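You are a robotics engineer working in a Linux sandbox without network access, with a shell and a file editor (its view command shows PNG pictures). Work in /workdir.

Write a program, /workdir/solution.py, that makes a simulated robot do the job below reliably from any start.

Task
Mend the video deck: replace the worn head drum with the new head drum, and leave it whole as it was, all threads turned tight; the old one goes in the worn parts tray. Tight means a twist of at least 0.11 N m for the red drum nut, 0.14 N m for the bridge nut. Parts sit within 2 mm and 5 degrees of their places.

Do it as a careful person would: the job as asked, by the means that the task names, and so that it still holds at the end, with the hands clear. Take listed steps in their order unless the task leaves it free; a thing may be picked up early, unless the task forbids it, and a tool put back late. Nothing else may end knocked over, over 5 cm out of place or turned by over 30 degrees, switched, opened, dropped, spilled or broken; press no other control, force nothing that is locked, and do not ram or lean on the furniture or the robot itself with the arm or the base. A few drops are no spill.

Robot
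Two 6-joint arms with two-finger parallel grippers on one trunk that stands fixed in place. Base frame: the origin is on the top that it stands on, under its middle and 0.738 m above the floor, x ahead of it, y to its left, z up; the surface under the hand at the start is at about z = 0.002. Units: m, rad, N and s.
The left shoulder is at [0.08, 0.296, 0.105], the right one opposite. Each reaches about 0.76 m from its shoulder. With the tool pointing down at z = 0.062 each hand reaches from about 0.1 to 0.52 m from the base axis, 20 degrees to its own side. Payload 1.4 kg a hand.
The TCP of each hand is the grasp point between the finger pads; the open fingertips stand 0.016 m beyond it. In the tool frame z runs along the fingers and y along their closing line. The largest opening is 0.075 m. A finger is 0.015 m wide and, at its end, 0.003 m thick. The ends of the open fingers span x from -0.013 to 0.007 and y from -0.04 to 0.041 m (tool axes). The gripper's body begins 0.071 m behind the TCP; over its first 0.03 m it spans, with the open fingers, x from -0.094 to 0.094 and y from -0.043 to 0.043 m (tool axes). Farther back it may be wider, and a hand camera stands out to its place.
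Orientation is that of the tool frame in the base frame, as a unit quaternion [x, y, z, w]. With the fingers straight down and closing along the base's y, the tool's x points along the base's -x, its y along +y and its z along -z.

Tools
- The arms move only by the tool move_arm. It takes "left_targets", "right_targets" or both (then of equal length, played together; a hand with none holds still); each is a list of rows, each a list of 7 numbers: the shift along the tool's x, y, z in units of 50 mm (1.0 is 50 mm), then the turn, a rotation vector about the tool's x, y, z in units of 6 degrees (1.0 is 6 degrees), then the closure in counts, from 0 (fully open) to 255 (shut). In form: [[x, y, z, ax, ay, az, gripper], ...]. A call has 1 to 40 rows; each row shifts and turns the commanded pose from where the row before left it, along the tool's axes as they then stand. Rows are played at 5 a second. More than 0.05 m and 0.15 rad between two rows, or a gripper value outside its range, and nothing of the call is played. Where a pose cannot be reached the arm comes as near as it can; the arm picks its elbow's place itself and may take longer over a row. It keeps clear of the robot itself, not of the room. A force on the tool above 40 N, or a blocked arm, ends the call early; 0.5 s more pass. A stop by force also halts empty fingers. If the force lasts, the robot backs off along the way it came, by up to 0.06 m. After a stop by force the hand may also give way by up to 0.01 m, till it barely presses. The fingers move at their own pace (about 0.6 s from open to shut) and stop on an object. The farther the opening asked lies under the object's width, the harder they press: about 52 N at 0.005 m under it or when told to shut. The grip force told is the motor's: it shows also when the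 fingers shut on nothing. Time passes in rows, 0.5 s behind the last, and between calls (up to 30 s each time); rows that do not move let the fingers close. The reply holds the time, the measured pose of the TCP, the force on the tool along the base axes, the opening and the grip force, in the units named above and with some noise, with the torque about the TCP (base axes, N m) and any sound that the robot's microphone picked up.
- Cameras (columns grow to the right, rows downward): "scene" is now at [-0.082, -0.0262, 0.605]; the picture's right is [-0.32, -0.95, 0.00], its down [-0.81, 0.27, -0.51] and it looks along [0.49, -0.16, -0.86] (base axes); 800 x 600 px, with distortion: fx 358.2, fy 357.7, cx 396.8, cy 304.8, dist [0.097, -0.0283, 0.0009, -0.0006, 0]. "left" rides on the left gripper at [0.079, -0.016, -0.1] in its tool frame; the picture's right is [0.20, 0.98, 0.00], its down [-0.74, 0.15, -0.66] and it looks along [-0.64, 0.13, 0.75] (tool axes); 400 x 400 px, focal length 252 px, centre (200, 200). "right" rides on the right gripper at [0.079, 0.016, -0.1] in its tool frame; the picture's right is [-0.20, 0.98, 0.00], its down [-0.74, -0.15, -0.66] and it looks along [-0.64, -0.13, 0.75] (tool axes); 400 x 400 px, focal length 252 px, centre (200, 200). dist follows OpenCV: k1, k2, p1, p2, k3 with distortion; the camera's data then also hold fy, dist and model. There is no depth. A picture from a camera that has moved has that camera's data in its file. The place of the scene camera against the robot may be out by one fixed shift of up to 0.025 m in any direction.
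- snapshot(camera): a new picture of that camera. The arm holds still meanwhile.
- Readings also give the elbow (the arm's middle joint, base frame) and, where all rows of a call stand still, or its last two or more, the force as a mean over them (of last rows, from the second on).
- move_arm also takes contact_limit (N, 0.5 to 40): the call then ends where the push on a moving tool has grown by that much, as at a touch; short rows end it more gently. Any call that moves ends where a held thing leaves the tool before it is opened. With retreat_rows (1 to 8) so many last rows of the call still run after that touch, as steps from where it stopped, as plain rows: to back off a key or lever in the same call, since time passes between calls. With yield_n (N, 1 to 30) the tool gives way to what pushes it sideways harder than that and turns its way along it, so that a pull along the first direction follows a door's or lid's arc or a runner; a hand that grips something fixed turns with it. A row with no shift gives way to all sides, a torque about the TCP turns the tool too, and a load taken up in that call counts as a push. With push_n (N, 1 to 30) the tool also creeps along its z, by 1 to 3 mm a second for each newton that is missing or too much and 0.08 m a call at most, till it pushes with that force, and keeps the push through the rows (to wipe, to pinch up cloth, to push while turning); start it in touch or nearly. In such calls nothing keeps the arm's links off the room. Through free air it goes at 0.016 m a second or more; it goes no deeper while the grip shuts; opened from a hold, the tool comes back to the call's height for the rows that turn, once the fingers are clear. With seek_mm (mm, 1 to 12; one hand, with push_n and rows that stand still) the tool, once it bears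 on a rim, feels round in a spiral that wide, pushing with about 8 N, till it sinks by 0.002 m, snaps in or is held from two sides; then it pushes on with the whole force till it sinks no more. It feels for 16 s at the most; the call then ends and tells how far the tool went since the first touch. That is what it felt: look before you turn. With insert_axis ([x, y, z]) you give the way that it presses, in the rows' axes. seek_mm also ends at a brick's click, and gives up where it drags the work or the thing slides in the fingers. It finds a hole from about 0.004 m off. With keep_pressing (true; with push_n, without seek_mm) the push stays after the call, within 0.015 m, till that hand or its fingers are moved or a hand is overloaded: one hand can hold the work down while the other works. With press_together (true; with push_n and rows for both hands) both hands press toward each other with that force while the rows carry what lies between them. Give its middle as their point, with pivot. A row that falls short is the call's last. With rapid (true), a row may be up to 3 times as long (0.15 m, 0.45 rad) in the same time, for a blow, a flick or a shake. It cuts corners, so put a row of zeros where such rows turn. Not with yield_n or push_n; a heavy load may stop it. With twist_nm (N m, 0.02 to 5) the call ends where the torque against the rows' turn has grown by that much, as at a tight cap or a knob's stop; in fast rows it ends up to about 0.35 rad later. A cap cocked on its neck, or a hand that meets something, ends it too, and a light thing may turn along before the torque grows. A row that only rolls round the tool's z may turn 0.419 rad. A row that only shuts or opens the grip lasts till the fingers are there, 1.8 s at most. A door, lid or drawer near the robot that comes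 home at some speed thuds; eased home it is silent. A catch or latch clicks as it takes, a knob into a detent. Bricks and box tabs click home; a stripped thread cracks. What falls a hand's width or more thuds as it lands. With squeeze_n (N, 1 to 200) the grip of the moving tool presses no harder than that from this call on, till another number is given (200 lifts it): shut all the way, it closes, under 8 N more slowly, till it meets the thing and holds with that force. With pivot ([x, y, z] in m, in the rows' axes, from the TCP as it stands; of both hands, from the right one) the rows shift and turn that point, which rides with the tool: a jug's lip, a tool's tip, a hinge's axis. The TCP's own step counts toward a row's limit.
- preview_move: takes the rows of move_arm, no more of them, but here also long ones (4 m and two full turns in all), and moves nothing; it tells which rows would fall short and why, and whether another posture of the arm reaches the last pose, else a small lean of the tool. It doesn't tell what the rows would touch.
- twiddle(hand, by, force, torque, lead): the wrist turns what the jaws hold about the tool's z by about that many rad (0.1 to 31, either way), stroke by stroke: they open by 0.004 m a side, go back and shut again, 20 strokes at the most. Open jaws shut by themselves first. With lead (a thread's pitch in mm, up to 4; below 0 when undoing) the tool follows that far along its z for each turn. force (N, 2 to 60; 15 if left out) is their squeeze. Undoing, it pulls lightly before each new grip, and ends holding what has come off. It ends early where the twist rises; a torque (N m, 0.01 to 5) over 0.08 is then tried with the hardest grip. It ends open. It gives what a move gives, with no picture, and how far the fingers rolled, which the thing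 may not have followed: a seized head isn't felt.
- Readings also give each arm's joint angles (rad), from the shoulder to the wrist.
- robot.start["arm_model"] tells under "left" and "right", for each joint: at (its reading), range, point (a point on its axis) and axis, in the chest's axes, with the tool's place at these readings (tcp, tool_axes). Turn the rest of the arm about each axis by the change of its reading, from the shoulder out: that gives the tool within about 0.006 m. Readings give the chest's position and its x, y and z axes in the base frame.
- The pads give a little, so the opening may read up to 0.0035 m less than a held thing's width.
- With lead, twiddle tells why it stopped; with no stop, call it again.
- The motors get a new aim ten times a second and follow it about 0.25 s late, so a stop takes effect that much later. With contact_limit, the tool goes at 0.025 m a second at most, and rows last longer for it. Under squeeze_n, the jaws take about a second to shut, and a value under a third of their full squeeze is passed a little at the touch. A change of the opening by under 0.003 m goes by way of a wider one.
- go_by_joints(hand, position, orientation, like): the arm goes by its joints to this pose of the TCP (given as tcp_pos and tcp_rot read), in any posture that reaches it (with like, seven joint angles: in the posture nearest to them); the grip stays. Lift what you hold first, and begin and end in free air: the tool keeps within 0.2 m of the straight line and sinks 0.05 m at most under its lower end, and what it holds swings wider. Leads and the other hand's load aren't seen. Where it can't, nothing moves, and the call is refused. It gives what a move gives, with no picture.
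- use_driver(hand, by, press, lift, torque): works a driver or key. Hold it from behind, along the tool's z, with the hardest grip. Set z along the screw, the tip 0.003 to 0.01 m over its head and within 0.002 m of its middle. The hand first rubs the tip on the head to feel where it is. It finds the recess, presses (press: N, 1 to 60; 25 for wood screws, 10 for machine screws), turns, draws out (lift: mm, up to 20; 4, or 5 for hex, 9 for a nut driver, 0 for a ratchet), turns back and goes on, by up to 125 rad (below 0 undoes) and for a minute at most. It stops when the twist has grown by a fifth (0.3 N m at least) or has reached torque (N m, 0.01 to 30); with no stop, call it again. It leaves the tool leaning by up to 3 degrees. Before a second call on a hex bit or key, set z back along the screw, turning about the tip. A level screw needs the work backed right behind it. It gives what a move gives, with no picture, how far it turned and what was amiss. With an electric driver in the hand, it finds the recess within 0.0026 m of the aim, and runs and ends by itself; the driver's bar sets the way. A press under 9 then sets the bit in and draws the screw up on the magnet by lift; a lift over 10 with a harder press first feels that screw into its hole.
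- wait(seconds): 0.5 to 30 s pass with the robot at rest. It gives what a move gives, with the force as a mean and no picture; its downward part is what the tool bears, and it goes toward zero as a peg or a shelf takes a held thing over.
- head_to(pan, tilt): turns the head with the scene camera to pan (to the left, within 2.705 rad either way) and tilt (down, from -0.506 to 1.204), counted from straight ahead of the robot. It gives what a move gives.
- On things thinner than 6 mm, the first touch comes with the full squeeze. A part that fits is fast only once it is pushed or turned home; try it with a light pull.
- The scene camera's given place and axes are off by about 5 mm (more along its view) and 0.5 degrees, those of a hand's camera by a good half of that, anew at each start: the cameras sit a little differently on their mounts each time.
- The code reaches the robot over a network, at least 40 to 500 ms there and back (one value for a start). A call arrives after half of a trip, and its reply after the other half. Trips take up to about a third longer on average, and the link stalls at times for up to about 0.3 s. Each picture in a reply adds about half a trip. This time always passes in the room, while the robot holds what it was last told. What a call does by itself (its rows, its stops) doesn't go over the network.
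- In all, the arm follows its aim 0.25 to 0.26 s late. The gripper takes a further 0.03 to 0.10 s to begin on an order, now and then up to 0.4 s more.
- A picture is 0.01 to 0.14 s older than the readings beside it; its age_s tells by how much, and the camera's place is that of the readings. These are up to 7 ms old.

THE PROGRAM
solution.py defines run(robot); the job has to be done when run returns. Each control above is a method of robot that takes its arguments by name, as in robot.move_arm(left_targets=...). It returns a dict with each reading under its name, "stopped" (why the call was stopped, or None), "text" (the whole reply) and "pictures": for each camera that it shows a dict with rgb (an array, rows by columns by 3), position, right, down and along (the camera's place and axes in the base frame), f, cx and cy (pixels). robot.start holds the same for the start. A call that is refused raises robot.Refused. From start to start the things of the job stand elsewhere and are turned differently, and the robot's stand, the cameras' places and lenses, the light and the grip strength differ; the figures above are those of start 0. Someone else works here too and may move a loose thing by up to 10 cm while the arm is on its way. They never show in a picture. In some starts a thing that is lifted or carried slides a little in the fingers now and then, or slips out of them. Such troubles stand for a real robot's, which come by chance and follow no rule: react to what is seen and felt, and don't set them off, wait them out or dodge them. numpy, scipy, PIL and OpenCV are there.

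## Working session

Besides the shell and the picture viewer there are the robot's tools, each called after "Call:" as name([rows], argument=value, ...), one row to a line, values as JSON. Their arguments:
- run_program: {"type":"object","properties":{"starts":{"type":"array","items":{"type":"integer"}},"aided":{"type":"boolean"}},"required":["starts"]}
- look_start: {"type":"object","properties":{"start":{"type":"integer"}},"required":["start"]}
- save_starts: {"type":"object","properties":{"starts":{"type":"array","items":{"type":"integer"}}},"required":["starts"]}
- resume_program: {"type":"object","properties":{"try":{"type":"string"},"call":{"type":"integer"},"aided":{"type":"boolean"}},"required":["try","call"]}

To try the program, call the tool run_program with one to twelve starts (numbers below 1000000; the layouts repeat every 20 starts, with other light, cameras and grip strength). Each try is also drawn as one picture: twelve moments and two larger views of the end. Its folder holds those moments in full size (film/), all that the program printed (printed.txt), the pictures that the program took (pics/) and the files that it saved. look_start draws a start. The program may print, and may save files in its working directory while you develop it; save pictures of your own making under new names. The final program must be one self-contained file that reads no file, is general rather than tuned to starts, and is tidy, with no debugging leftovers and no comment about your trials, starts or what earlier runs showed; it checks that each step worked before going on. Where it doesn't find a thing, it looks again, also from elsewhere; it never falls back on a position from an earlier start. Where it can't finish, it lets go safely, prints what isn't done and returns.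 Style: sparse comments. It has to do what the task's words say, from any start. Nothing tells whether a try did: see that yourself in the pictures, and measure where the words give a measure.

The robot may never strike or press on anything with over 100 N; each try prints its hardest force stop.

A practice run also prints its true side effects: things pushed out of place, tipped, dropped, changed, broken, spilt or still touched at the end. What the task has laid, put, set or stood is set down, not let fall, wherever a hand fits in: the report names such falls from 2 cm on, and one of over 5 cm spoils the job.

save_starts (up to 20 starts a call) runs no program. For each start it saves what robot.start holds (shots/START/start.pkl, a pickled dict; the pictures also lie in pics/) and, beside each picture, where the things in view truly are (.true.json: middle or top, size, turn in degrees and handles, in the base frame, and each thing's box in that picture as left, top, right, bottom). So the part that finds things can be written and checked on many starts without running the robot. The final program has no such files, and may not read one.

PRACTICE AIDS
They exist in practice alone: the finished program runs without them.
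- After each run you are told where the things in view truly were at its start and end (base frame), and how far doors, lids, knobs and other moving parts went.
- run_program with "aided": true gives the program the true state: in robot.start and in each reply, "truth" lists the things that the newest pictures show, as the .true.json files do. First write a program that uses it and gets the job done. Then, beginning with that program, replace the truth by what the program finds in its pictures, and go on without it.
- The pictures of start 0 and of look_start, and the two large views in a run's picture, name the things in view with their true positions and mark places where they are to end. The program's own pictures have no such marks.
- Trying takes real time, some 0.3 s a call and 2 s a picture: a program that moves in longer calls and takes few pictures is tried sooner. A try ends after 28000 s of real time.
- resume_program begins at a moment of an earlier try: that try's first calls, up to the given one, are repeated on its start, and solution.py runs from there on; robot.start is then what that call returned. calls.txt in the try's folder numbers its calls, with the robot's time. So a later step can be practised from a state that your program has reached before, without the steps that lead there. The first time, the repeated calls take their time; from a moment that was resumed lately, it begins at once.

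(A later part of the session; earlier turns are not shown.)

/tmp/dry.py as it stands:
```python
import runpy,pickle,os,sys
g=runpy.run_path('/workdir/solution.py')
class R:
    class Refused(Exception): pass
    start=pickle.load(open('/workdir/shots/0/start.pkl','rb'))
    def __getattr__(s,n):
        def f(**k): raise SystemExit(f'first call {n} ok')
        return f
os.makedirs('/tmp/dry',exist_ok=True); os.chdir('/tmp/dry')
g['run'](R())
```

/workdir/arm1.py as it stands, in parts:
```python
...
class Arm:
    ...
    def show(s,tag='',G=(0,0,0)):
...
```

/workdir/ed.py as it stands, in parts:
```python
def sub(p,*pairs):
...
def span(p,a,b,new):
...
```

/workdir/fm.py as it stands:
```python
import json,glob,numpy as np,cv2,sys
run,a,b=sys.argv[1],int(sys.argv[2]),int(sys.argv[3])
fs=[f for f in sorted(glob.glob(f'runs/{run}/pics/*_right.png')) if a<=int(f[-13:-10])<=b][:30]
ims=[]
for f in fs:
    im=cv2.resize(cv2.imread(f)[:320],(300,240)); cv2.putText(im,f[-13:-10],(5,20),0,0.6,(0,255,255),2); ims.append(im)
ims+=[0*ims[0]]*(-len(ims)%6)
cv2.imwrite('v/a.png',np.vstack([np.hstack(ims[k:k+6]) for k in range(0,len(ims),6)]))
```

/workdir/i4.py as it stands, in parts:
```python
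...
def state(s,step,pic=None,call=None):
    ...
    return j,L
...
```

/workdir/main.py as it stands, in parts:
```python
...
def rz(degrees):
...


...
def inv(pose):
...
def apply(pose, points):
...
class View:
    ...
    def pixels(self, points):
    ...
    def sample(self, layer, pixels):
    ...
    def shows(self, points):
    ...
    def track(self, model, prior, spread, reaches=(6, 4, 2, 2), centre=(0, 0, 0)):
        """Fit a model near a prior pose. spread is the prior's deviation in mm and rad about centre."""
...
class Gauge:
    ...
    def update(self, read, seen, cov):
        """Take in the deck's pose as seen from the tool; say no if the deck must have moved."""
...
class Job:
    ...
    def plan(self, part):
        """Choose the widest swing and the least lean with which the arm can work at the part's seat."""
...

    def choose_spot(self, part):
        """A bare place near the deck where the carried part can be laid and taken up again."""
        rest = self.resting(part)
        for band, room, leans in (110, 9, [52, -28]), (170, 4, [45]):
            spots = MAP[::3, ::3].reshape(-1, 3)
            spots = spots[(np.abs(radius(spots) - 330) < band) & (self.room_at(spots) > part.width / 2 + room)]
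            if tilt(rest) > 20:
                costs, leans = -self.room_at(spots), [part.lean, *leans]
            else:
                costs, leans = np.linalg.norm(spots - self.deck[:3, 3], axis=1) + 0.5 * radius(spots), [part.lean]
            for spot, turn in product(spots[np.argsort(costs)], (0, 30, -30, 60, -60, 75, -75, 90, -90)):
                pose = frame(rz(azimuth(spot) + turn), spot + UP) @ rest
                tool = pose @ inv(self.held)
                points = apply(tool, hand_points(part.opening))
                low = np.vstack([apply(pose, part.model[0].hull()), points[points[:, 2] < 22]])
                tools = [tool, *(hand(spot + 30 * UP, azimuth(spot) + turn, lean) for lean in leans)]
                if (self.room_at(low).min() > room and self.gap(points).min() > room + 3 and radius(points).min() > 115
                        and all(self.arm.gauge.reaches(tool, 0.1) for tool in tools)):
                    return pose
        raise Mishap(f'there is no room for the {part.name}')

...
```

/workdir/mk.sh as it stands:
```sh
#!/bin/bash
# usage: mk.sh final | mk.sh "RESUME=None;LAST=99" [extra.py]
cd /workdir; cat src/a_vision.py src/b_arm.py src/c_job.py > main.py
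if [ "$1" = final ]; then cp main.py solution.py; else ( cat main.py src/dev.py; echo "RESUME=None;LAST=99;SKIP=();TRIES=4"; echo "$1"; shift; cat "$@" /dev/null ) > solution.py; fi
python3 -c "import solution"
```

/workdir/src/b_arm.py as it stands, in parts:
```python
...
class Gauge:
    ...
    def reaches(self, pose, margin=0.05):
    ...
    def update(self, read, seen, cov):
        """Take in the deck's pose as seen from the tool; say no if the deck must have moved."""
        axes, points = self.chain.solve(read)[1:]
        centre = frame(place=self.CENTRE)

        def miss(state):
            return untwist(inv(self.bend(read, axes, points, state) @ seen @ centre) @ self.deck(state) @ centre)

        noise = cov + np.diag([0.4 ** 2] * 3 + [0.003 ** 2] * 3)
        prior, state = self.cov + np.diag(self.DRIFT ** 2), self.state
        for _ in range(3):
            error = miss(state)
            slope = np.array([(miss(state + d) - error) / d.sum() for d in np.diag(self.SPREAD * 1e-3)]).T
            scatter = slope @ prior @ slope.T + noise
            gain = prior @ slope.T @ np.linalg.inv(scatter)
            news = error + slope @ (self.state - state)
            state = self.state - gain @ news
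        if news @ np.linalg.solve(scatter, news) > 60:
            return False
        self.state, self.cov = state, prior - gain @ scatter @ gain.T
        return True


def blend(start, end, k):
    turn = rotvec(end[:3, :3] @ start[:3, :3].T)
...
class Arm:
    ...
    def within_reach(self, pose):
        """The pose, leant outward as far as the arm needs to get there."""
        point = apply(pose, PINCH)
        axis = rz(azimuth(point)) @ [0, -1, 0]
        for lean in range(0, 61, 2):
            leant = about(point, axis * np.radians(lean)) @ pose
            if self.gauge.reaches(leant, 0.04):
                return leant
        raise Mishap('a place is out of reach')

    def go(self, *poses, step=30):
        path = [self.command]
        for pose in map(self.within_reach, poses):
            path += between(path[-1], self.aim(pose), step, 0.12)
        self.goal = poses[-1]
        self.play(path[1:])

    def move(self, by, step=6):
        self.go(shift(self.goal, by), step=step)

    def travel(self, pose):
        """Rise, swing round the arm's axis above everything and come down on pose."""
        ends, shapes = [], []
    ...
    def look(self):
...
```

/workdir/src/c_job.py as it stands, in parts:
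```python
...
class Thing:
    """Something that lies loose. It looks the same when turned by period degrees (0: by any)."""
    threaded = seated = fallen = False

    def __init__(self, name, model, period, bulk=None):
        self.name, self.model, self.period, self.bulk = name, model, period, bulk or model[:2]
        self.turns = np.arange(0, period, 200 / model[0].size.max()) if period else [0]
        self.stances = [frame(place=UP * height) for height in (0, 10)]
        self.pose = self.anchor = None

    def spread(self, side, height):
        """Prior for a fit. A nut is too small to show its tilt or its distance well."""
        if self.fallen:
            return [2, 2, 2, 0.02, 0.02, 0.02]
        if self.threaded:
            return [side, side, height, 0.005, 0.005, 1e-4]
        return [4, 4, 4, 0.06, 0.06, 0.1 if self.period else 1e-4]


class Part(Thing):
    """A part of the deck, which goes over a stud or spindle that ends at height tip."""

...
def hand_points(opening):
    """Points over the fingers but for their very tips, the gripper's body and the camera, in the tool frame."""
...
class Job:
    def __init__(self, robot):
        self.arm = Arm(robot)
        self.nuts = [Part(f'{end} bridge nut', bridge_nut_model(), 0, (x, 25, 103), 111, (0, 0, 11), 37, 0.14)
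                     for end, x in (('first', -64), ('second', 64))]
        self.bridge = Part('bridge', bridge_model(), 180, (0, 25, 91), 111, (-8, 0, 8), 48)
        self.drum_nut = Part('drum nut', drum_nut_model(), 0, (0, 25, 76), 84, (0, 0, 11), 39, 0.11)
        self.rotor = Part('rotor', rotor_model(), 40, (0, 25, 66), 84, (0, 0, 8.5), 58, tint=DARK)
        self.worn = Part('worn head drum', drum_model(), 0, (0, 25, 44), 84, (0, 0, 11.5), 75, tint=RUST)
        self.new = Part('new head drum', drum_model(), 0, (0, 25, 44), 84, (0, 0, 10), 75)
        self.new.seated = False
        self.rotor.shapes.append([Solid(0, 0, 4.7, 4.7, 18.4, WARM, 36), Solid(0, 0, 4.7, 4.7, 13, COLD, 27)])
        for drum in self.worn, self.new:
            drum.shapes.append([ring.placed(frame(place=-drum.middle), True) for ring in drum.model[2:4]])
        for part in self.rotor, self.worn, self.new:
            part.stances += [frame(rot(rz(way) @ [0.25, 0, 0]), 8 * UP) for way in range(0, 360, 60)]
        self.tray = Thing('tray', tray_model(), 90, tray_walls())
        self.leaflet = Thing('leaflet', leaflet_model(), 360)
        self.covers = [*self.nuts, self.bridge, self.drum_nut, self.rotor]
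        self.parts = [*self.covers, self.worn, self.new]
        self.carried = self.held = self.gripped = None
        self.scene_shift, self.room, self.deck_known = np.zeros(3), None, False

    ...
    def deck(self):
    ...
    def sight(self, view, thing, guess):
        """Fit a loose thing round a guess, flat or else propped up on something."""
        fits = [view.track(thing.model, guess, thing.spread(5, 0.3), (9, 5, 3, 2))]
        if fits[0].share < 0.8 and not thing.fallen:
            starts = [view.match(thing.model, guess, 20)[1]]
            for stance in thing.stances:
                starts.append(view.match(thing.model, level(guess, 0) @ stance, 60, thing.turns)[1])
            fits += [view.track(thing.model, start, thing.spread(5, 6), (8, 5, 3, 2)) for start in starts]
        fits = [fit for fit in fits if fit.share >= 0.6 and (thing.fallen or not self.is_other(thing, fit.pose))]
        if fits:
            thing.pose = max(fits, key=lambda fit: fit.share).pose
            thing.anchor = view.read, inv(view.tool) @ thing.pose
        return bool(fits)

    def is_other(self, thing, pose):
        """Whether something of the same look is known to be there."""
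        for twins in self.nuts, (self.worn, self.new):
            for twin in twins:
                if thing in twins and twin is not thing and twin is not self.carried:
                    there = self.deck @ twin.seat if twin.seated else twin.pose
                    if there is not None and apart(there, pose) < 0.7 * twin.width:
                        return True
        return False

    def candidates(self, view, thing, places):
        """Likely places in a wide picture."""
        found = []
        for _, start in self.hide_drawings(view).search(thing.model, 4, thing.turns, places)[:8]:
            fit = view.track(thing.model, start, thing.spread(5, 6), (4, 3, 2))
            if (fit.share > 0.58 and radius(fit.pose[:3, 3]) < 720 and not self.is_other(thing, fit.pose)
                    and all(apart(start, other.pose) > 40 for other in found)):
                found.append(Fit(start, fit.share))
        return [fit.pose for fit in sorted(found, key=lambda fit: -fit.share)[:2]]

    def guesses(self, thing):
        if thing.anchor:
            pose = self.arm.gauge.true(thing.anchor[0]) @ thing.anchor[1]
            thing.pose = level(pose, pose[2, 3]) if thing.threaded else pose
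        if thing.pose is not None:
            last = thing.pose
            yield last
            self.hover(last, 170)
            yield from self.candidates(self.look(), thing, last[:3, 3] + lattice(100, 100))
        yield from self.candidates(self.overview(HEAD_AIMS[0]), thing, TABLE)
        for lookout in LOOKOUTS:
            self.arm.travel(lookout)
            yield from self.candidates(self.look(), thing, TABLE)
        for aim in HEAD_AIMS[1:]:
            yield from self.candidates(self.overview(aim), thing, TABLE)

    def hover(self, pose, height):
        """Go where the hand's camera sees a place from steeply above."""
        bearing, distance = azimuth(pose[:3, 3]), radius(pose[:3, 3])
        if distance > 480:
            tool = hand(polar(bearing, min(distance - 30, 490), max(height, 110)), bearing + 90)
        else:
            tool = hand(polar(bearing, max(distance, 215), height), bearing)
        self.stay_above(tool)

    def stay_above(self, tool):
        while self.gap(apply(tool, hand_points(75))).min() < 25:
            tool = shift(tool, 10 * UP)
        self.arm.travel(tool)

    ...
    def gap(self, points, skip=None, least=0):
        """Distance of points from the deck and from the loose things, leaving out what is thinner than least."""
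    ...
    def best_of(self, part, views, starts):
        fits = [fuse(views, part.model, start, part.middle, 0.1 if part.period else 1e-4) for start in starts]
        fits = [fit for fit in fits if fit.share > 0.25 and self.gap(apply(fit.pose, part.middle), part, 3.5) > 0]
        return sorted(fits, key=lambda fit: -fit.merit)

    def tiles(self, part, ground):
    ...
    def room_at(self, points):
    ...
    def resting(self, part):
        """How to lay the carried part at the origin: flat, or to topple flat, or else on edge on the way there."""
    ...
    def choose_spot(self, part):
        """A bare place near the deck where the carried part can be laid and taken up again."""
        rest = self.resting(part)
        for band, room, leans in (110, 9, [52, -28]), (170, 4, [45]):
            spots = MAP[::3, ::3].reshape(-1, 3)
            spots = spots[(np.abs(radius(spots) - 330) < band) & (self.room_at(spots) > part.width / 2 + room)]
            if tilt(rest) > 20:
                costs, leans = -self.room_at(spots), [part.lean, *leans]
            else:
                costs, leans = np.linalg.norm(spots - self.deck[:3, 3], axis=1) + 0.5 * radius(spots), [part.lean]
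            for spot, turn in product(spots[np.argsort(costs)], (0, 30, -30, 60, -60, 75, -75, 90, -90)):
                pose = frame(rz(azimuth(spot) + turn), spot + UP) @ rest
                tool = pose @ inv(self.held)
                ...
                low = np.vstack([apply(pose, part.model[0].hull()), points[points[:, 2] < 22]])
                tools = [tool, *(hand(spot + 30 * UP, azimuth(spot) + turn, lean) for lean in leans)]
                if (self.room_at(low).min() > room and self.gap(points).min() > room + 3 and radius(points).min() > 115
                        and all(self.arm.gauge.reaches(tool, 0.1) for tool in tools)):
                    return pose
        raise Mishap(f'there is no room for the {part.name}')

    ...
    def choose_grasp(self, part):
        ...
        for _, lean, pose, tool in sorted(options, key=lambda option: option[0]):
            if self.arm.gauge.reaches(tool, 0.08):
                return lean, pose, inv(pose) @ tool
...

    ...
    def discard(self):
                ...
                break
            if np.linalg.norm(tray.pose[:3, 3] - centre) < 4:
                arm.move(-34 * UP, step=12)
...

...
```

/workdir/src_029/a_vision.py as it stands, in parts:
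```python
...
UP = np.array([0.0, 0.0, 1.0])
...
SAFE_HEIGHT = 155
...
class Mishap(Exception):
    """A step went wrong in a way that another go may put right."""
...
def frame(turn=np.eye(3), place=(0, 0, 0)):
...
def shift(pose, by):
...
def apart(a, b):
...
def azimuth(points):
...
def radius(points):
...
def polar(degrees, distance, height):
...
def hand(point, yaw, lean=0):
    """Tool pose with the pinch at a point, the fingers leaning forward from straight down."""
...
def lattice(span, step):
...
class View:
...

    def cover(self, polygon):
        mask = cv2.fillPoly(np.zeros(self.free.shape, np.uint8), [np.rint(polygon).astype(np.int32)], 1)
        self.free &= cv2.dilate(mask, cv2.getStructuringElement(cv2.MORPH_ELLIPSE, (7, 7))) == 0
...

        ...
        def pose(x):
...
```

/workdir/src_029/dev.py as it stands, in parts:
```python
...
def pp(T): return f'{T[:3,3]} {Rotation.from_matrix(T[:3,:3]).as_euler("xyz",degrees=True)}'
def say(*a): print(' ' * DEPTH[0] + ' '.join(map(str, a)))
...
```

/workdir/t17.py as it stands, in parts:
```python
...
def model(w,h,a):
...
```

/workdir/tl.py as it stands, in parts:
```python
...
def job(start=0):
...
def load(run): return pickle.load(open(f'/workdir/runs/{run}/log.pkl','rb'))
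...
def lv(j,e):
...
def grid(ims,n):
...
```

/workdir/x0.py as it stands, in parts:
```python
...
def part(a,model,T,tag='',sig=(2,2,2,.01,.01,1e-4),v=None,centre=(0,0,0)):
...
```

```bash
cd /workdir; python3 fm.py 030_start1004 267 291; cp v/a.png v/b.png; python3 fm.py 030_start1009 279 307; python3 -c "
import cv2,numpy as np
a,b=cv2.imread('v/a.png'),cv2.imread('v/b.png');cv2.imwrite('v/a.png',np.vstack([b,a]))"; grep -h "sight tray" runs/027*/out.txt | sed -E 's/^ +//; s/ +/ /g' | cut -c1-170 | head -40
```

```text
sight tray True [0.45, 0.41, 0.39, 0.29, 0.34, 0.72, 0.8, 0.75, 0.84] guess [127.9 -84.9 4. ] -> [126.1 -83.3 6. ] [-0.4 -1.2 61.9]
sight tray True [0.78, 0.79, 0.79, 0.75] guess [127.1 -81. 6. ] -> [128.6 -81.4 0.2] [ 0.5 -1.1 62.1]
sight tray True [0.74, 0.83, 0.81, 0.73] guess [128.6 -81.4 0.2] -> [125.4 -79.7 1.1] [ 0.4 -1. 61.9]
sight tray True [0.59, 0.66, 0.77, 0.77] guess [124.9 -82. 1. ] -> [123.9 -81.3 0. ] [ 1. -1.3 62.2]
sight tray True [0.58, 0.34, 0.35, 0.33, 0.37, 0.72, 0.81, 0.69, 0.77] guess [251.6 -5.8 4. ] -> [248.8 -1.9 6.1] [ 0.4 -0.9 25.8]
sight tray True [0.86] guess [249.4 -1.5 5.8] -> [249.3 -0.9 6.3] [ 3. -2.7 26.3]
sight tray True [0.8] guess [249.3 -0.9 6.3] -> [250.3 -2.1 5.9] [ 1.3 -0.8 26.1]
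sight tray True [0.82] guess [248.5 -3.7 5.9] -> [248.3 -3.2 5.6] [ 0.7 -1.1 25.8]
sight tray True [0.39, 0.35, 0.53, 0.27, 0.25, 0.37, 0.88, 0.72, 0.89] guess [248. -39.7 4. ] -> [250. -33.7 6.3] [ -0.6 -0.8 119.2]
sight tray True [0.9] guess [249.9 -34.1 6.3] -> [250.3 -33.7 6.5] [ -1.2 -1.6 119.3]
sight tray True [0.8, 0.79, 0.82, 0.78] guess [250.3 -33.7 6.5] -> [250.4 -32.9 1.2] [ 0.4 0.4 -151. ]
sight tray True [0.86] guess [250.4 -32.9 1.2] -> [250.4 -32.9 0.8] [ 1.5 0.5 -151.1]
sight tray True [0.62, 0.74, 0.71, 0.86] guess [249.6 -33.4 0.9] -> [249.1 -34.7 6.6] [ -0.1 0.6 -150.9]
sight tray True [0.35, 0.32, 0.24, 0.18, 0.25, 0.71, 0.77, 0.74, 0.79] guess [220.2 -90.4 4. ] -> [216.7 -87.6 5.4] [ 0.3 -0.4 19.5]
sight tray True [0.83] guess [218.3 -86.3 5.7] -> [219.4 -85.1 5.8] [ 3.2 -2.7 19.8]
sight tray True [0.67, 0.78, 0.79, 0.69] guess [219.4 -85.1 5.8] -> [219.8 -85.2 0.4] [ -0.5 -0.1 109.3]
sight tray True [0.76, 0.76, 0.75, 0.76] guess [219.8 -85.2 0.4] -> [219.4 -85.2 0.3] [ -0.5 -0. 109.3]
sight tray True [0.74, 0.74, 0.74, 0.76] guess [217.7 -87.3 0.5] -> [215.5 -85.8 6. ] [ -0.4 -0.2 109.9]
sight tray True [0.35, 0.26, 0.2, 0.29, 0.27, 0.68, 0.67, 0.65, 0.75] guess [290.3 11.1 4. ] -> [287.2 12.9 7.4] [ 0.8 -1.4 62.7]
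sight tray True [0.64, 0.7, 0.75, 0.66] guess [288.6 15. 7.2] -> [287.9 17.8 1.6] [ -3.4 1.3 152.8]
sight tray True [0.58, 0.61, 0.75, 0.74] guess [287.9 17.8 1.6] -> [286. 16.6 3. ] [ -1.5 -0.5 153. ]
sight tray True [0.71, 0.68, 0.7, 0.83] guess [284.6 14. 3.4] -> [286. 13. 7.8] [ -1.4 -0.9 153.1]
sight tray True [0.88, 0.43, 0.4, 0.27, 0.28, 0.29, 0.31, 0.4, 0.81] guess [216.6 -89.8 4. ] -> [217.2 -88.3 -1. ] [ 0.8 -0.9 74.3]
sight tray True [0.83] guess [217.5 -86.9 -0.9] -> [217.2 -87.4 -1.1] [ 0.8 -0.6 74.4]
sight tray True [0.78, 0.78, 0.74, 0.72] guess [217.2 -87.4 -1.1] -> [216.3 -86. 0.5] [ 0.2 -1.3 74.2]
sight tray True [0.81] guess [215.5 -88.8 0.8] -> [217. -90.3 -0.6] [ 0.7 -0.8 74.3]
sight tray True [0.74, 0.48, 0.23, 0.32, 0.26, 0.18, 0.27, 0.27, 0.86] guess [239.3 -75. 4. ] -> [239.4 -74.3 5.3] [-0.5 -1. 40.1]
sight tray True [0.81] guess [240.7 -72.8 5.3] -> [240.8 -72.7 6.2] [-0.3 -1.7 40.3]
sight tray True [0.8] guess [240.8 -72.7 6.2] -> [241.4 -73.7 5.4] [ 0.8 -0.9 40.2]
sight tray True [0.84] guess [240.1 -75.3 5.9] -> [239.5 -74.6 6.2] [ 0.1 -1. 40. ]
sight tray True [0.13, 0.37, 0.17, 0.2, 0.14, 0.69, 0.73, 0.66, 0.77] guess [249.8 -59.1 4. ] -> [247.9 -56.2 6. ] [ 1.3 -0.8 59.1]
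sight tray True [0.82] guess [249.6 -54.5 6.2] -> [250.1 -53.2 6.6] [-1.2 -2.9 59.1]
sight tray True [0.76, 0.76, 0.88, 0.74] guess [250.1 -53.2 6.6] -> [247.9 -52.7 0.2] [-2.2 -0.9 58.8]
sight tray True [0.84] guess [247.9 -52.7 0.2] -> [248.1 -52.5 0.5] [-2.3 -1. 58.7]
sight tray True [0.68, 0.68, 0.68, 0.8] guess [246.7 -53.9 0.8] -> [247.6 -55.4 6.7] [ 1. -0.8 59.3]
sight tray True [0.27, 0.18, 0.19, 0.12, 0.13, 0.61, 0.82, 0.62, 0.77] guess [193.2 -53.4 4. ] -> [190. -51.4 6.5] [ 0.2 -0. 55.4]
sight tray True [0.74, 0.74, 0.75, 0.76] guess [190.1 -50.3 6.2] -> [189.9 -50.4 7.2] [ -1.7 0.3 145.5]
sight tray True [0.8] guess [189.9 -50.4 7.2] -> [191. -51.5 6.4] [ -1.4 0.1 145. ]
sight tray True [0.79, 0.79, 0.68, 0.8] guess [189.5 -53.7 6.4] -> [188.9 -54.1 7. ] [ -0.8 -0.4 145.1]
sight tray True [0.35, 0.29, 0.29, 0.19, 0.57, 0.66, 0.8, 0.78, 0.75] guess [196.2 -76.9 4. ] -> [197.3 -73.7 5.1] [ 0.8 -1.2 44.7]
```

View /workdir/v/a.png

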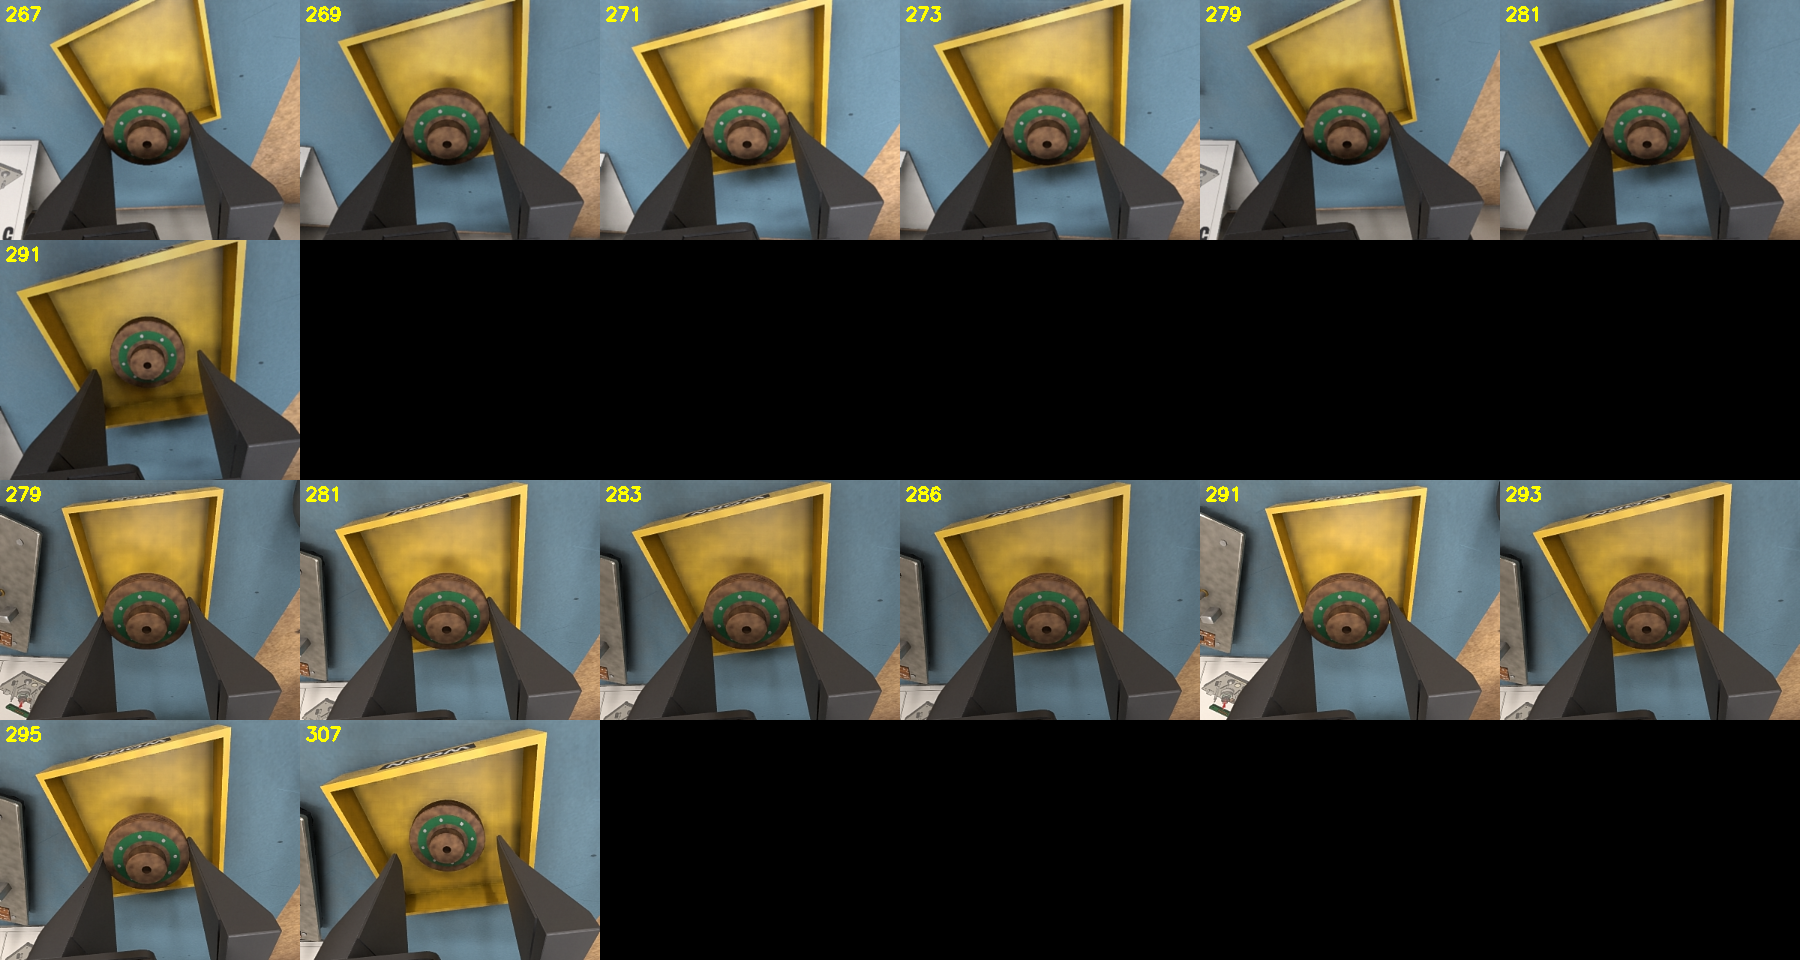

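```bash
cd /workdir; export OMP_NUM_THREADS=1; cat > k6.py <<'E'
from h2 import *
from multiprocessing import Pool
def colour(v,solid,pose):
    hull=apply(pose,solid.hull());points=0.75*hull+0.25*hull.mean(0)
    points=points[v.shows(points)]
    if len(points)<5: return None
    return np.median(v.sample(v.image,v.pixels(points)),0)
def one(d):
    run=d[5:];s=int(run.split('start')[1]);j=job(s)
    try: L=load(run)
    except Exception: return []
    out=[]
    for k,(e,n) in enumerate(zip(L,L[1:])):
        if e['cam']!='right' or e['carried'] or not set(e['where'][-4:])&{'locate','strays','set_down'} or 'survey' in e['where']: continue
        for t,a,b in zip(j.parts,e['things'],n['things']):
            if b[0] is not None and not b[1] and (a[0] is None or np.abs(a[0]-b[0]).max()>1e-6):
                v=lv(j,e);c=colour(v,t.model[0],b[0])
                if c is not None and v.track(t.model,b[0],[1]*3+[.01]*3,(2,)).share>0.6: out.append((t.name,run,k,b[2],*c))
    return out
if __name__=='__main__':
    with Pool(8) as p: out=sum(p.map(one,sorted(glob.glob('runs/02[3789]_*'))),[])
    pickle.dump(out,open('/tmp/col.pkl','wb'))
    for name in 'bridge nut','drum nut','worn head drum','new head drum','rotor':
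        rows=[o for o in out if o[0].endswith(name)];c=np.array([o[4:] for o in rows])
        red=(c[:,0]-c[:,1])/(c[:,0]+c[:,1]);warm=(c[:,0]-c[:,2])/(c[:,0]+c[:,2])
        print(name,len(c),'red',np.percentile(red,[0,1,5,50,95,99,100]),'warm',np.percentile(warm,[0,1,5,50,95,99,100]))
        print('   ',[(rows[i][1][4:],rows[i][2],rows[i][3]) for i in (*np.argsort(red)[:2],*np.argsort(red)[-2:])])
E
nproc; time python3 k6.py
```

```text
1
bridge nut 338 red [-0.01  0.01  0.1   0.14  0.21  0.25  0.27] warm [0.1  0.22 0.44 0.53 0.66 0.76 0.8 ]
    [('start87', 30, True), ('start55', 47, True), ('start89', 49, True), ('start89', 47, True)]
drum nut 155 red [0.11 0.17 0.37 0.56 0.64 0.68 0.71] warm [0.12 0.28 0.44 0.62 0.77 0.81 0.83]
    [('start48', 149, True), ('start42', 69, True), ('start70', 76, np.False_), ('start73', 79, True)]
worn head drum 142 red [-0.27 -0.23 -0.19 -0.05  0.18  0.21  0.21] warm [-0.04 -0.03  0.01  0.16  0.39  0.44  0.49]
    [('start70', 121, np.False_), ('start80', 132, np.False_), ('start74', 159, True), ('start89', 86, True)]
new head drum 252 red [-0.32 -0.29 -0.25 -0.05  0.06  0.09  0.11] warm [-0.11 -0.1  -0.07  0.04  0.16  0.25  0.31]
    [('start80', 141, False), ('start67', 57, False), ('start55', 209, True), ('start55', 208, True)]
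rotor 189 red [-0.06  0.    0.02  0.15  0.28  0.36  0.38] warm [-0.1   0.    0.04  0.26  0.49  0.68  0.7 ]
    [('start91', 144, True), ('start91', 133, True), ('start89', 147, True), ('start89', 146, True)]
real	0m5.422s
user	0m7.178s
sys	0m2.468s
```

```bash
cd /workdir; export OMP_NUM_THREADS=1; cat > k7.py <<'E'
from h2 import *
def colour(v,solid,pose):
    hull=apply(pose,solid.hull());points=0.75*hull+0.25*hull.mean(0)
    points=points[v.shows(points)]
    if len(points)<5: return None
    r,g,_=v.sample(v.image,v.pixels(points)).T
    return np.percentile((r-g)/(r+g+10),[50,75])
out=[]
for d in sorted(glob.glob('runs/02[3-9]_*')):
    run=d[5:];s=int(run.split('start')[1]);j=job(s)
    try: L=load(run)
    except Exception: continue
    for k,(e,n) in enumerate(zip(L,L[1:])):
        if e['cam']!='right' or e['carried'] or not set(e['where'][-4:])&{'locate','strays','set_down'} or 'survey' in e['where']: continue
        for t,a,b in zip(j.parts,e['things'],n['things']):
            if t.threaded and b[0] is not None and not b[1] and (a[0] is None or np.abs(a[0]-b[0]).max()>1e-6):
                v=lv(j,e);c=colour(v,t.model[0],b[0])
                if c is not None and v.track(t.model,b[0],[1]*3+[.01]*3,(2,)).share>0.6:
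                    p=v.pixels(apply(b[0],t.middle)).astype(int).clip(35,365)
                    out.append((t.name,run,k,*c,cv2.resize(v.image[p[1]-35:p[1]+35,p[0]-35:p[0]+35,::-1].astype(np.uint8),(180,180))))
ims=[]
for name,sg in ('bridge nut',-1),('drum nut',1):
    rows=sorted([o for o in out if o[0].endswith(name)],key=lambda o:sg*o[4]);c=np.array([o[3:5] for o in rows])
    print(name,len(c),np.percentile(c,[0,1,2,5,50,95,98,99,100],axis=0).T)
    for o in rows[:10]: im=o[5].copy();cv2.putText(im,f'{o[1][-2:]} {o[3]:.2f} {o[4]:.2f}',(3,15),0,.5,(0,255,255),1);ims.append(im)
cv2.imwrite('v/a.png',grid(ims,10))
E
python3 k7.py
```

```text
bridge nut 338 [[-0.01  0.01  0.03  0.1   0.13  0.18  0.21  0.23  0.26]
 [ 0.    0.03  0.05  0.1   0.14  0.2   0.23  0.24  0.26]]
drum nut 155 [[0.11 0.16 0.26 0.38 0.53 0.58 0.59 0.6  0.62]
 [0.12 0.17 0.3  0.48 0.55 0.61 0.63 0.63 0.63]]
```

View /workdir/v/a.png

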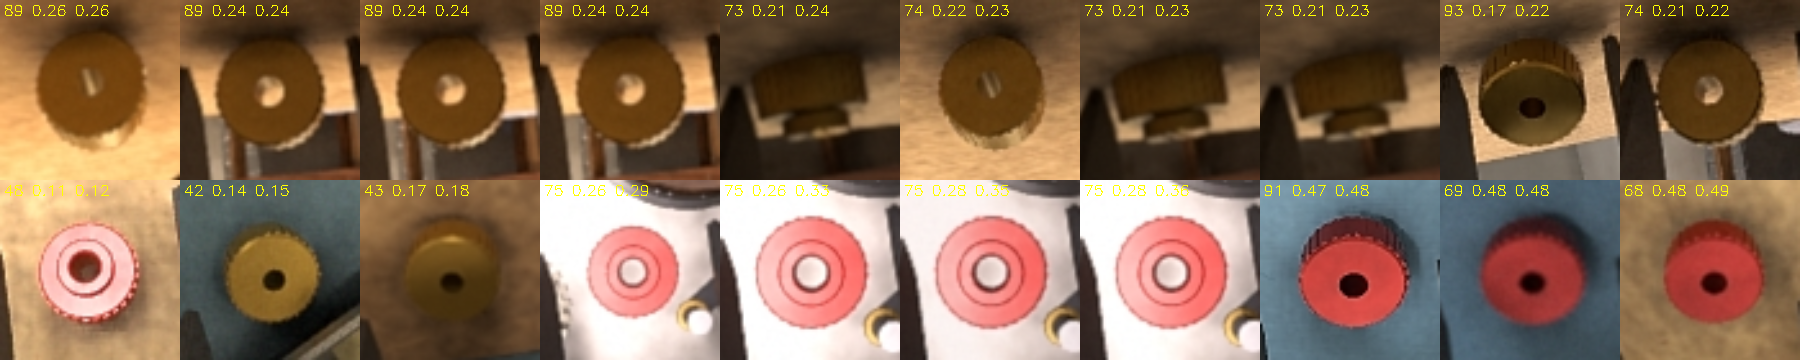

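```bash
cd /workdir; export OMP_NUM_THREADS=1; sed -i 's/    r,g,_=v.sample(v.image,v.pixels(points)).T/    r,g,b=v.sample(v.image,v.pixels(points)).T/; s/    return np.percentile((r-g)\/(r+g+10),\[50,75\])/    return [np.degrees(np.arctan2(3**.5*(g-b).mean(),(2*r-g-b).mean())), -np.median(np.degrees(np.arctan2(3**.5*(g-b),2*r-g-b)))]/' k7.py; python3 k7.py
```

```text
bridge nut 338 [[ 31.36  32.66  33.75  34.94  39.35  43.5   52.57  55.68  62.32]
 [-64.22 -56.62 -52.72 -43.24 -39.68 -35.51 -33.75 -32.64 -31.13]]
drum nut 155 [[  0.72   1.09   1.13   1.51   2.97   7.17   7.51  23.57  39.05]
 [-39.05 -26.21  -6.43  -5.7   -2.84  -1.5   -1.17  -1.03  -0.79]]
```

View /workdir/v/a.png

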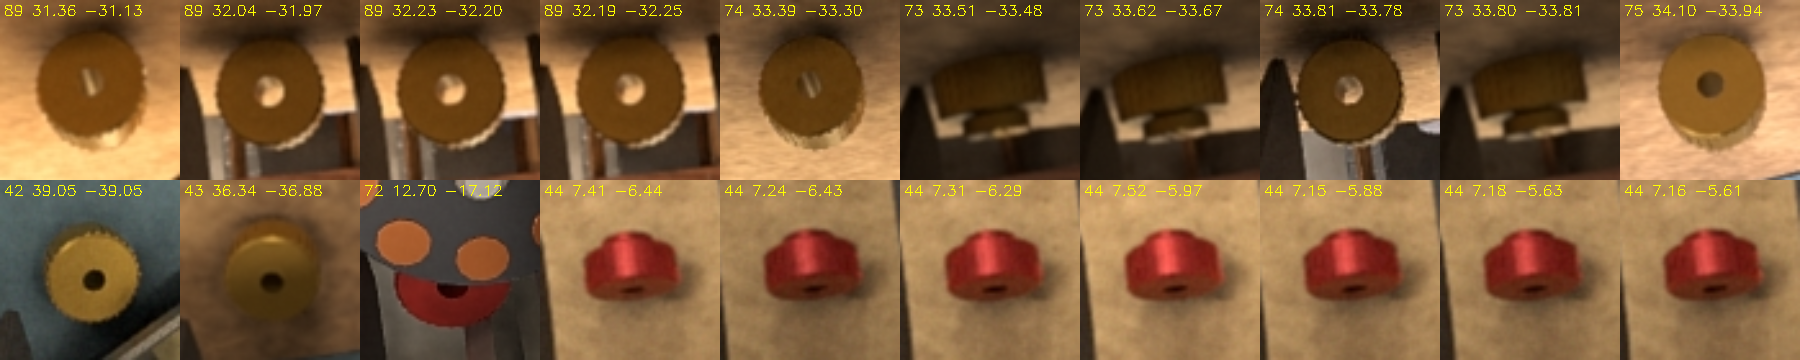

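```bash
cd /workdir; cp -r src src_030; python3 - <<'E'
from ed import *
sub('a_vision.py', ("""    def cover(self, polygon):
""", """    def hue(self, solid, pose):
        \"\"\"A solid's hue in degrees, 0 being red and 60 yellow; NaN if it doesn't show.\"\"\"
        hull = apply(pose, solid.hull())
        points = 0.75 * hull + 0.25 * hull.mean(0)
        red, green, blue = self.sample(self.image, self.pixels(points[self.shows(points)])).sum(0)
        return np.degrees(np.arctan2(3 ** 0.5 * (green - blue), 2 * red - green - blue)) if red else np.nan

    def cover(self, polygon):
"""))
sub('b_arm.py', ("""        raise Mishap('a place is out of reach')

""", """        raise Mishap('a place is out of reach')

    def gets_to(self, pose, margin):
        \"\"\"Whether the arm reaches the pose, and can come down on it from the height at which it travels.\"\"\"
        if not self.gauge.reaches(pose, margin):
            return False
        try:
            for rise in np.linspace(SAFE_HEIGHT + 15 - pose[2, 3], 30, 4):
                self.within_reach(shift(pose, UP * rise))
        except Mishap:
            return False
        return True

"""))
sub('c_job.py',
 ("""    threaded = seated = fallen = False
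""", """    threaded = seated = fallen = False
    hues = None
"""),
 ("""        return [4, 4, 4, 0.06, 0.06, 0.1 if self.period else 1e-4]
""", """        return [4, 4, 4, 0.06, 0.06, 0.1 if self.period else 1e-4]

    def has_colour(self, view, pose):
        return self.hues is None or self.hues[0] < view.hue(self.model[0], pose) < self.hues[1]
"""),
 ("""        self.new.seated = False
""", """        self.new.seated = False
        self.drum_nut.hues = -30, 21
        for nut in self.nuts:
            nut.hues = 21, 90
"""),
 ("(thing.fallen or not self.is_other(thing, fit.pose))]", "(thing.fallen or not self.is_other(view, thing, fit.pose))]"),
 ("""    def is_other(self, thing, pose):
        \"\"\"Whether something of the same look is known to be there.\"\"\"
""", """    def is_other(self, view, thing, pose):
        \"\"\"Whether something of the same look is known to be there, or the colour is wrong.\"\"\"
"""),
 ("""                        return True
        return False

    def candidates""", """                        return True
        return not thing.has_colour(view, pose)

    def candidates"""),
 ("and not self.is_other(thing, fit.pose)\n", "and not self.is_other(view, thing, fit.pose)\n"),
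 ("radius(fit.pose[:3, 3]) < 720", "radius(fit.pose[:3, 3]) < 760"),
 ("""            self.hover(last, 170)
            yield from self.candidates(self.look(), thing, last[:3, 3] + lattice(100, 100))
""", """            for turn in 0, -80, 80:
                self.hover(last, 170, turn)
                yield from self.candidates(self.look(), thing, last[:3, 3] + lattice(100, 100))
"""),
 ("""        fits = [fit for fit in fits if fit.share > 0.25 and self.gap(apply(fit.pose, part.middle), part, 3.5) > 0]
""", """        fits = [fit for fit in fits if fit.share > 0.25 and self.gap(apply(fit.pose, part.middle), part, 3.5) > 0
                and any(part.has_colour(view, fit.pose) for view in views)]
"""),
 ("""                tools = [tool, *(hand(spot + 30 * UP, azimuth(spot) + turn, lean) for lean in leans)]
                if (self.room_at(low).min() > room and self.gap(points).min() > room + 3 and radius(points).min() > 115
                        and all(self.arm.gauge.reaches(tool, 0.1) for tool in tools)):
""", """                later = (hand(spot + 30 * UP, azimuth(spot) + turn, lean) for lean in leans)
                if (self.room_at(low).min() > room and self.gap(points).min() > room + 3 and radius(points).min() > 115
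                        and all(self.arm.gauge.reaches(other, 0.1) for other in later) and self.arm.gets_to(tool, 0.1)):
"""),
 ("if self.arm.gauge.reaches(tool, 0.08):", "if self.arm.gets_to(tool, 0.08):"),
 ("if np.linalg.norm(tray.pose[:3, 3] - centre) < 4:", "if apart(tray.pose, frame(place=centre)) < 5:"),
)
span('c_job.py', "    def hover(self, pose, height):", "    def stay_above", '''    def hover(self, pose, height, turn=0):
        """Go where the hand's camera sees a place from steeply above: side on, if it is very near or far."""
        bearing, distance = azimuth(pose[:3, 3]), radius(pose[:3, 3])
        yaw = bearing + (turn or (0 if 195 < distance < 480 else 90))
        if distance > 480:
            distance, height = min(distance - 30, 490), max(height, 110)
        self.stay_above(hand(polar(bearing, max(distance, 215), height), yaw))

''')
E
./mk.sh final; awk 'length>120{print FILENAME": "FNR}' src/[abc]_*.py; export OMP_NUM_THREADS=1; cat > k8.py <<'E'
import i4
from i4 import *
i4.RUN='029'
j,L=state(85,8,call=440);arm=j.arm;arm.play=lambda *a,**k:None
rng=np.random.default_rng(0);c=collections.Counter();t0=time.time();tg=0
while sum(c.values())<260:
    r,az,turn,lean=rng.uniform(160,500),rng.uniform(-50,-15),rng.choice([0,30,60,75,90,-30,-60,-75,-90,110,-110]),rng.choice([-28,-15,0,30,45,50,56,60])
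    tool=hand(polar(az,r,10),az+turn,lean)
    if not arm.gauge.reaches(tool,.1): continue
    arm.goal=hand(polar(-5,rng.choice([300,660]),40),-5,54);arm.command=arm.goal
    t=time.time();g=arm.gets_to(tool,.1);tg+=time.time()-t
    try: arm.travel(shift(tool,16*UP));ok=True
    except Mishap: ok=False
    c[g,ok]+=1
    if not(g and ok): print(g,ok,round(r),turn,lean)
print(c,tg/260,time.time()-t0)
E
python3 k8.py
```

```text
False False 185 -60 50
False False 212 -75 50
False False 213 -60 60
False False 371 -90 50
False False 206 75 45
Counter({(True, True): 255, (False, False): 5}) 0.019176043913914607 42.382009506225586
```

```bash
cd /workdir; export OMP_NUM_THREADS=1; cat > k9.py <<'E'
import main,inspect,textwrap
from h2 import *
src=textwrap.dedent(inspect.getsource(Job.choose_spot))
def variant(expr):
    g=dict(vars(main));exec(src.replace('0.5 * radius(spots)',expr),g);return g['choose_spot']
V={'old':variant('0.5 * radius(spots)'),'new':variant('0.5 * radius(spots) + 3 * np.maximum(255 - radius(spots), 0)')}
seen=set()
for d in sorted(glob.glob('runs/02[3789]_*'))[::-1]:
    run=d[5:];s=int(run.split('start')[1])
    if s%20 in seen: continue
    try: st=pickle.load(open(f'{d}/step1.pkl','rb'))
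    except Exception: continue
    seen.add(s%20);line=f'{s%20:2}'
    for name,f in V.items():
        j=job(s);j.room=st[0]['room'];vars(j.arm.gauge).update(st[2])
        for t,v in zip(j.parts+[j.tray,j.leaflet],st[4]): t.pose=v['pose']
        for p in j.parts: j.plan(p)
        out=[]
        for p in [*j.covers,j.new]:
            j.carried=p;p.seated=False;j.held=inv(p.grasp)
            if p is j.new: j.held=inv(hand([0,0,10],0,40))
            try: p.pose=f(j,p);out.append(f'{radius(p.pose[:3,3]):.0f}'+('*' if j.room_at(p.pose[:3,3])<0 else ''))
            except Mishap: out.append('---')
            j.carried=None
        line+=f'  {name} '+' '.join(out)
    print(line,flush=True)
E
time python3 k9.py
```

```text
16  old 269 247 251 382 391 339  new 269 255 289 382 391 260
13  old 247 254 277 354 347 412  new 259 259 321 244 260 398
11  old 263 304 281 391 351 257  new 263 304 281 391 351 257
10  old 239 287 264 349 334 407  new 255 261 277 349 347 407
 9  old 243 346 265 401 411 379  new 255 346 270 401 411 384
 8  old 250 280 286 332 251 432  new 260 259 324 258 333 409
 7  old 247 374 265 417 320 317  new 259 374 277 417 333 330
 6  old 247 234 296 386 369 361  new 259 266 295 324 401 421
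 5  old 285 272 314 366 431 277  new 285 272 314 366 431 277
 4  old 276 331 292 225 301 257  new 276 331 292 402 257 260
 3  old 250 289 281 352 244 432  new 260 292 286 352 264 432
 1  old 243 275 231 312 376 314  new 254 287 277 348 265 414
 2  old 223 232 289 374 433 418  new 374 235 271 421 380 257
 0  old 267 353 245 317 377 331  new 267 353 252 317 377 326
real	1m18.715s
user	1m18.447s
sys	0m0.108s
```

```bash
cd /workdir; python3 - <<'E'
from ed import *
sub('c_job.py', ("""                costs, leans = np.linalg.norm(spots - self.deck[:3, 3], axis=1) + 0.5 * radius(spots), [part.lean]
""", """                awkward = np.interp(radius(spots), (160, 255, 500), (240, 0, 120))
                costs, leans = np.linalg.norm(spots - self.deck[:3, 3], axis=1) + awkward, [part.lean]
"""))
E
cat e17.py; grep -h "real" runs/029_start81/out.txt | tail -2; python3 - <<'E'
import pickle
s=pickle.load(open('/workdir/shots/5/start.pkl','rb'));print(s.keys())
E
cat runs/030_start1005/printed.txt | head -3; ls runs/030_start1005
```

```text
ARMED = [0]; RNG = [None]
_play2 = Arm.play
def play2(self, commands, closures=None, **o):
    j = J[0]
    if ARMED[0] and j.carried and len(commands) > 11 and not closures:
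        ARMED[0] = 0; part = j.carried
        high = [k for k, c in enumerate(commands[:-2]) if c[2, 3] > 135 and k > 1]
        k = int(RNG[0].choice(high)); say('DROP', part.name, 'row', k, 'of', len(commands))
        try: _play2(self, commands[:k + 3], [255] * k + [closure_for(min(75, part.width + 8))] * 3)
        except Mishap: pass
        self.goal = self.at; self.go(self.goal); self.jaws(5)
        raise Mishap('injected slip')
    return _play2(self, commands, closures, **o)
Arm.play = play2
_hunt = Job.hunt
def hunt2(self, part):
    n = len(LOG); r = _hunt(self, part)
    key = {'first bridge nut': 'bridge nut', 'second bridge nut': 'bridge nut', 'drum nut': 'red drum nut', 'rotor': 'drum rotor', 'bridge': 'earth bridge'}.get(part.name, part.name)
    seen = {tuple(np.round(t['centre'], 2)): (np.array(t['centre']) * 1000, t['tilt']) for e in LOG[n:] for t in e['truth'] or [] if t['name'] == key and 'centre' in t}
    say('HUNT', part.name, r, f'pics {n}-{len(LOG)-1}', r and f'{apply(part.pose, part.middle)} t{tilt(part.pose):.0f} seated {part.seated}', 'TRUE', *[f'{c} t{t}' for c, t in seen.values()])
    return r
Job.hunt = hunt2

_keep = keep; DROPS = []
def keep(job, k):
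    _keep(job, k)
    if RNG[0] is None:
        RNG[0] = r = np.random.default_rng(int(abs(job.arm.robot.start['right_tcp_pos'][0]) * 1e5) + SEED)
        DROPS.extend([int(r.choice([1, 2, 4])), int(r.choice([3, 4, 5, 5, 6])), int(r.choice([8, 9, 10, 11, 12, 13]))]); say('DROPS', DROPS)
    ARMED[0] = int(k in DROPS)
SURVEY_TURNS = SURVEY_TURNS[:2]
=== STEP 14 check the work call 854 t 1898.8 real 4065
=== END call 861 t 1916.1 real 4078
dict_keys(['stopped', 'text', 'time_s', 'left_tcp_pos', 'left_tcp_rot', 'left_ft_force', 'left_wrist_torque', 'left_opening', 'left_grasp_force', 'left_joint angles', 'left_elbow', 'right_tcp_pos', 'right_tcp_rot', 'right_ft_force', 'right_wrist_torque', 'right_opening', 'right_grasp_force', 'right_joint angles', 'right_elbow', 'chest position', 'chest axes', 'head pan, tilt', 'pictures', 'arm_model'])
Mishap: the fingers missed the new head drum.
Mishap: a place is out of reach.
Mishap: a place is out of reach.
calls.txt
film
film.png
pics
printed.txt
solution.py
```

```bash
cd /workdir; python3 - <<'E'
import json
P=[json.load(open(f'runs/030_start{s}/pics/000_right.json'))['position'] for s in (1005,1008)]
open('e18.py','w').write(f"PLAIN = {P}\n"+'''RNG = [None]; NEAR = [None]; MOVED = set()
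_keep = keep
def keep(job, k):
    _keep(job, k)
    if k == 0:
        at = np.array(job.arm.robot.start['pictures']['right']['position'])
        if np.abs(at - PLAIN).max(1).min() > 3e-4:
            RNG[0] = r = np.random.default_rng(int(abs(at[0]) * 1e5))
            NEAR[0] = [*job.nuts, job.drum_nut, job.rotor][r.integers(4)]
            MOVED.update(p for p in [*job.covers, job.new] if r.random() < 0.45 or p is NEAR[0])
        say('INJECT near', NEAR[0] and NEAR[0].name, 'moved', [p.name for p in MOVED])
_choose = Job.choose_spot
def choose2(self, part):
    if part is NEAR[0] and not part.fallen:
        NEAR[0] = None
        for r, az, turn in product((160, 175), (-20, -30, -10, -40, 0), (90, -90)):
            spot = polar(az, r + 8 * (part is self.rotor), 0); pose = frame(rz(az + turn), spot + UP) @ self.resting(part); tool = pose @ inv(self.held)
            points = apply(tool, hand_points(part.opening))
            if self.gap(points).min() > 14 and self.arm.gets_to(tool, 0.1): say('NEAR spot', pp(pose)); return pose
    return _choose(self, part)
Job.choose_spot = choose2
_pick = Job.pick
def pick2(self, part):
    if part in MOVED and not part.fallen:
        MOVED.discard(part); r = RNG[0]
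        for n in range(200):
            way = azimuth(part.pose[:3, 3]) + r.uniform(-30, 30) if radius(part.pose[:3, 3]) < 200 and n < 30 else r.uniform(0, 360)
            fake = shift(part.pose @ frame(rz(r.uniform(-30, 30))), rz(way) @ [r.uniform(70, 100), 0, 0])
            if self.gap(apply(fake, part.model[0].hull()) * [1, 1, 0], part).min() > 12 and 230 < radius(fake[:3, 3]) < 640:
                say('FAKE', part.name, part.pose[:3, 3], '->', fake[:3, 3]); part.pose, part.anchor = fake, None
                break
    return _pick(self, part)
Job.pick = pick2
''')
E
./mk.sh "TRIES=6" e18.py; python3 /tmp/dry.py 2>&1 | tail -3; cat /tmp/dry/out.txt | head
```

```text
mishaps: []
first call move_arm ok
=== STEP 0 find the deck, the tray and the new head drum call 0 t 0.0 real 0
INJECT near drum nut moved ['drum nut', 'new head drum', 'rotor', 'bridge']
c1 t0.0 n16 deck[ 397.8 -297.2  113.2] h-0.0 l1.4 lag[0. 0. 0.][0. 0. 0.] F[-0.3, -1.0, -0.7] Mz-0.01 w75.0
```

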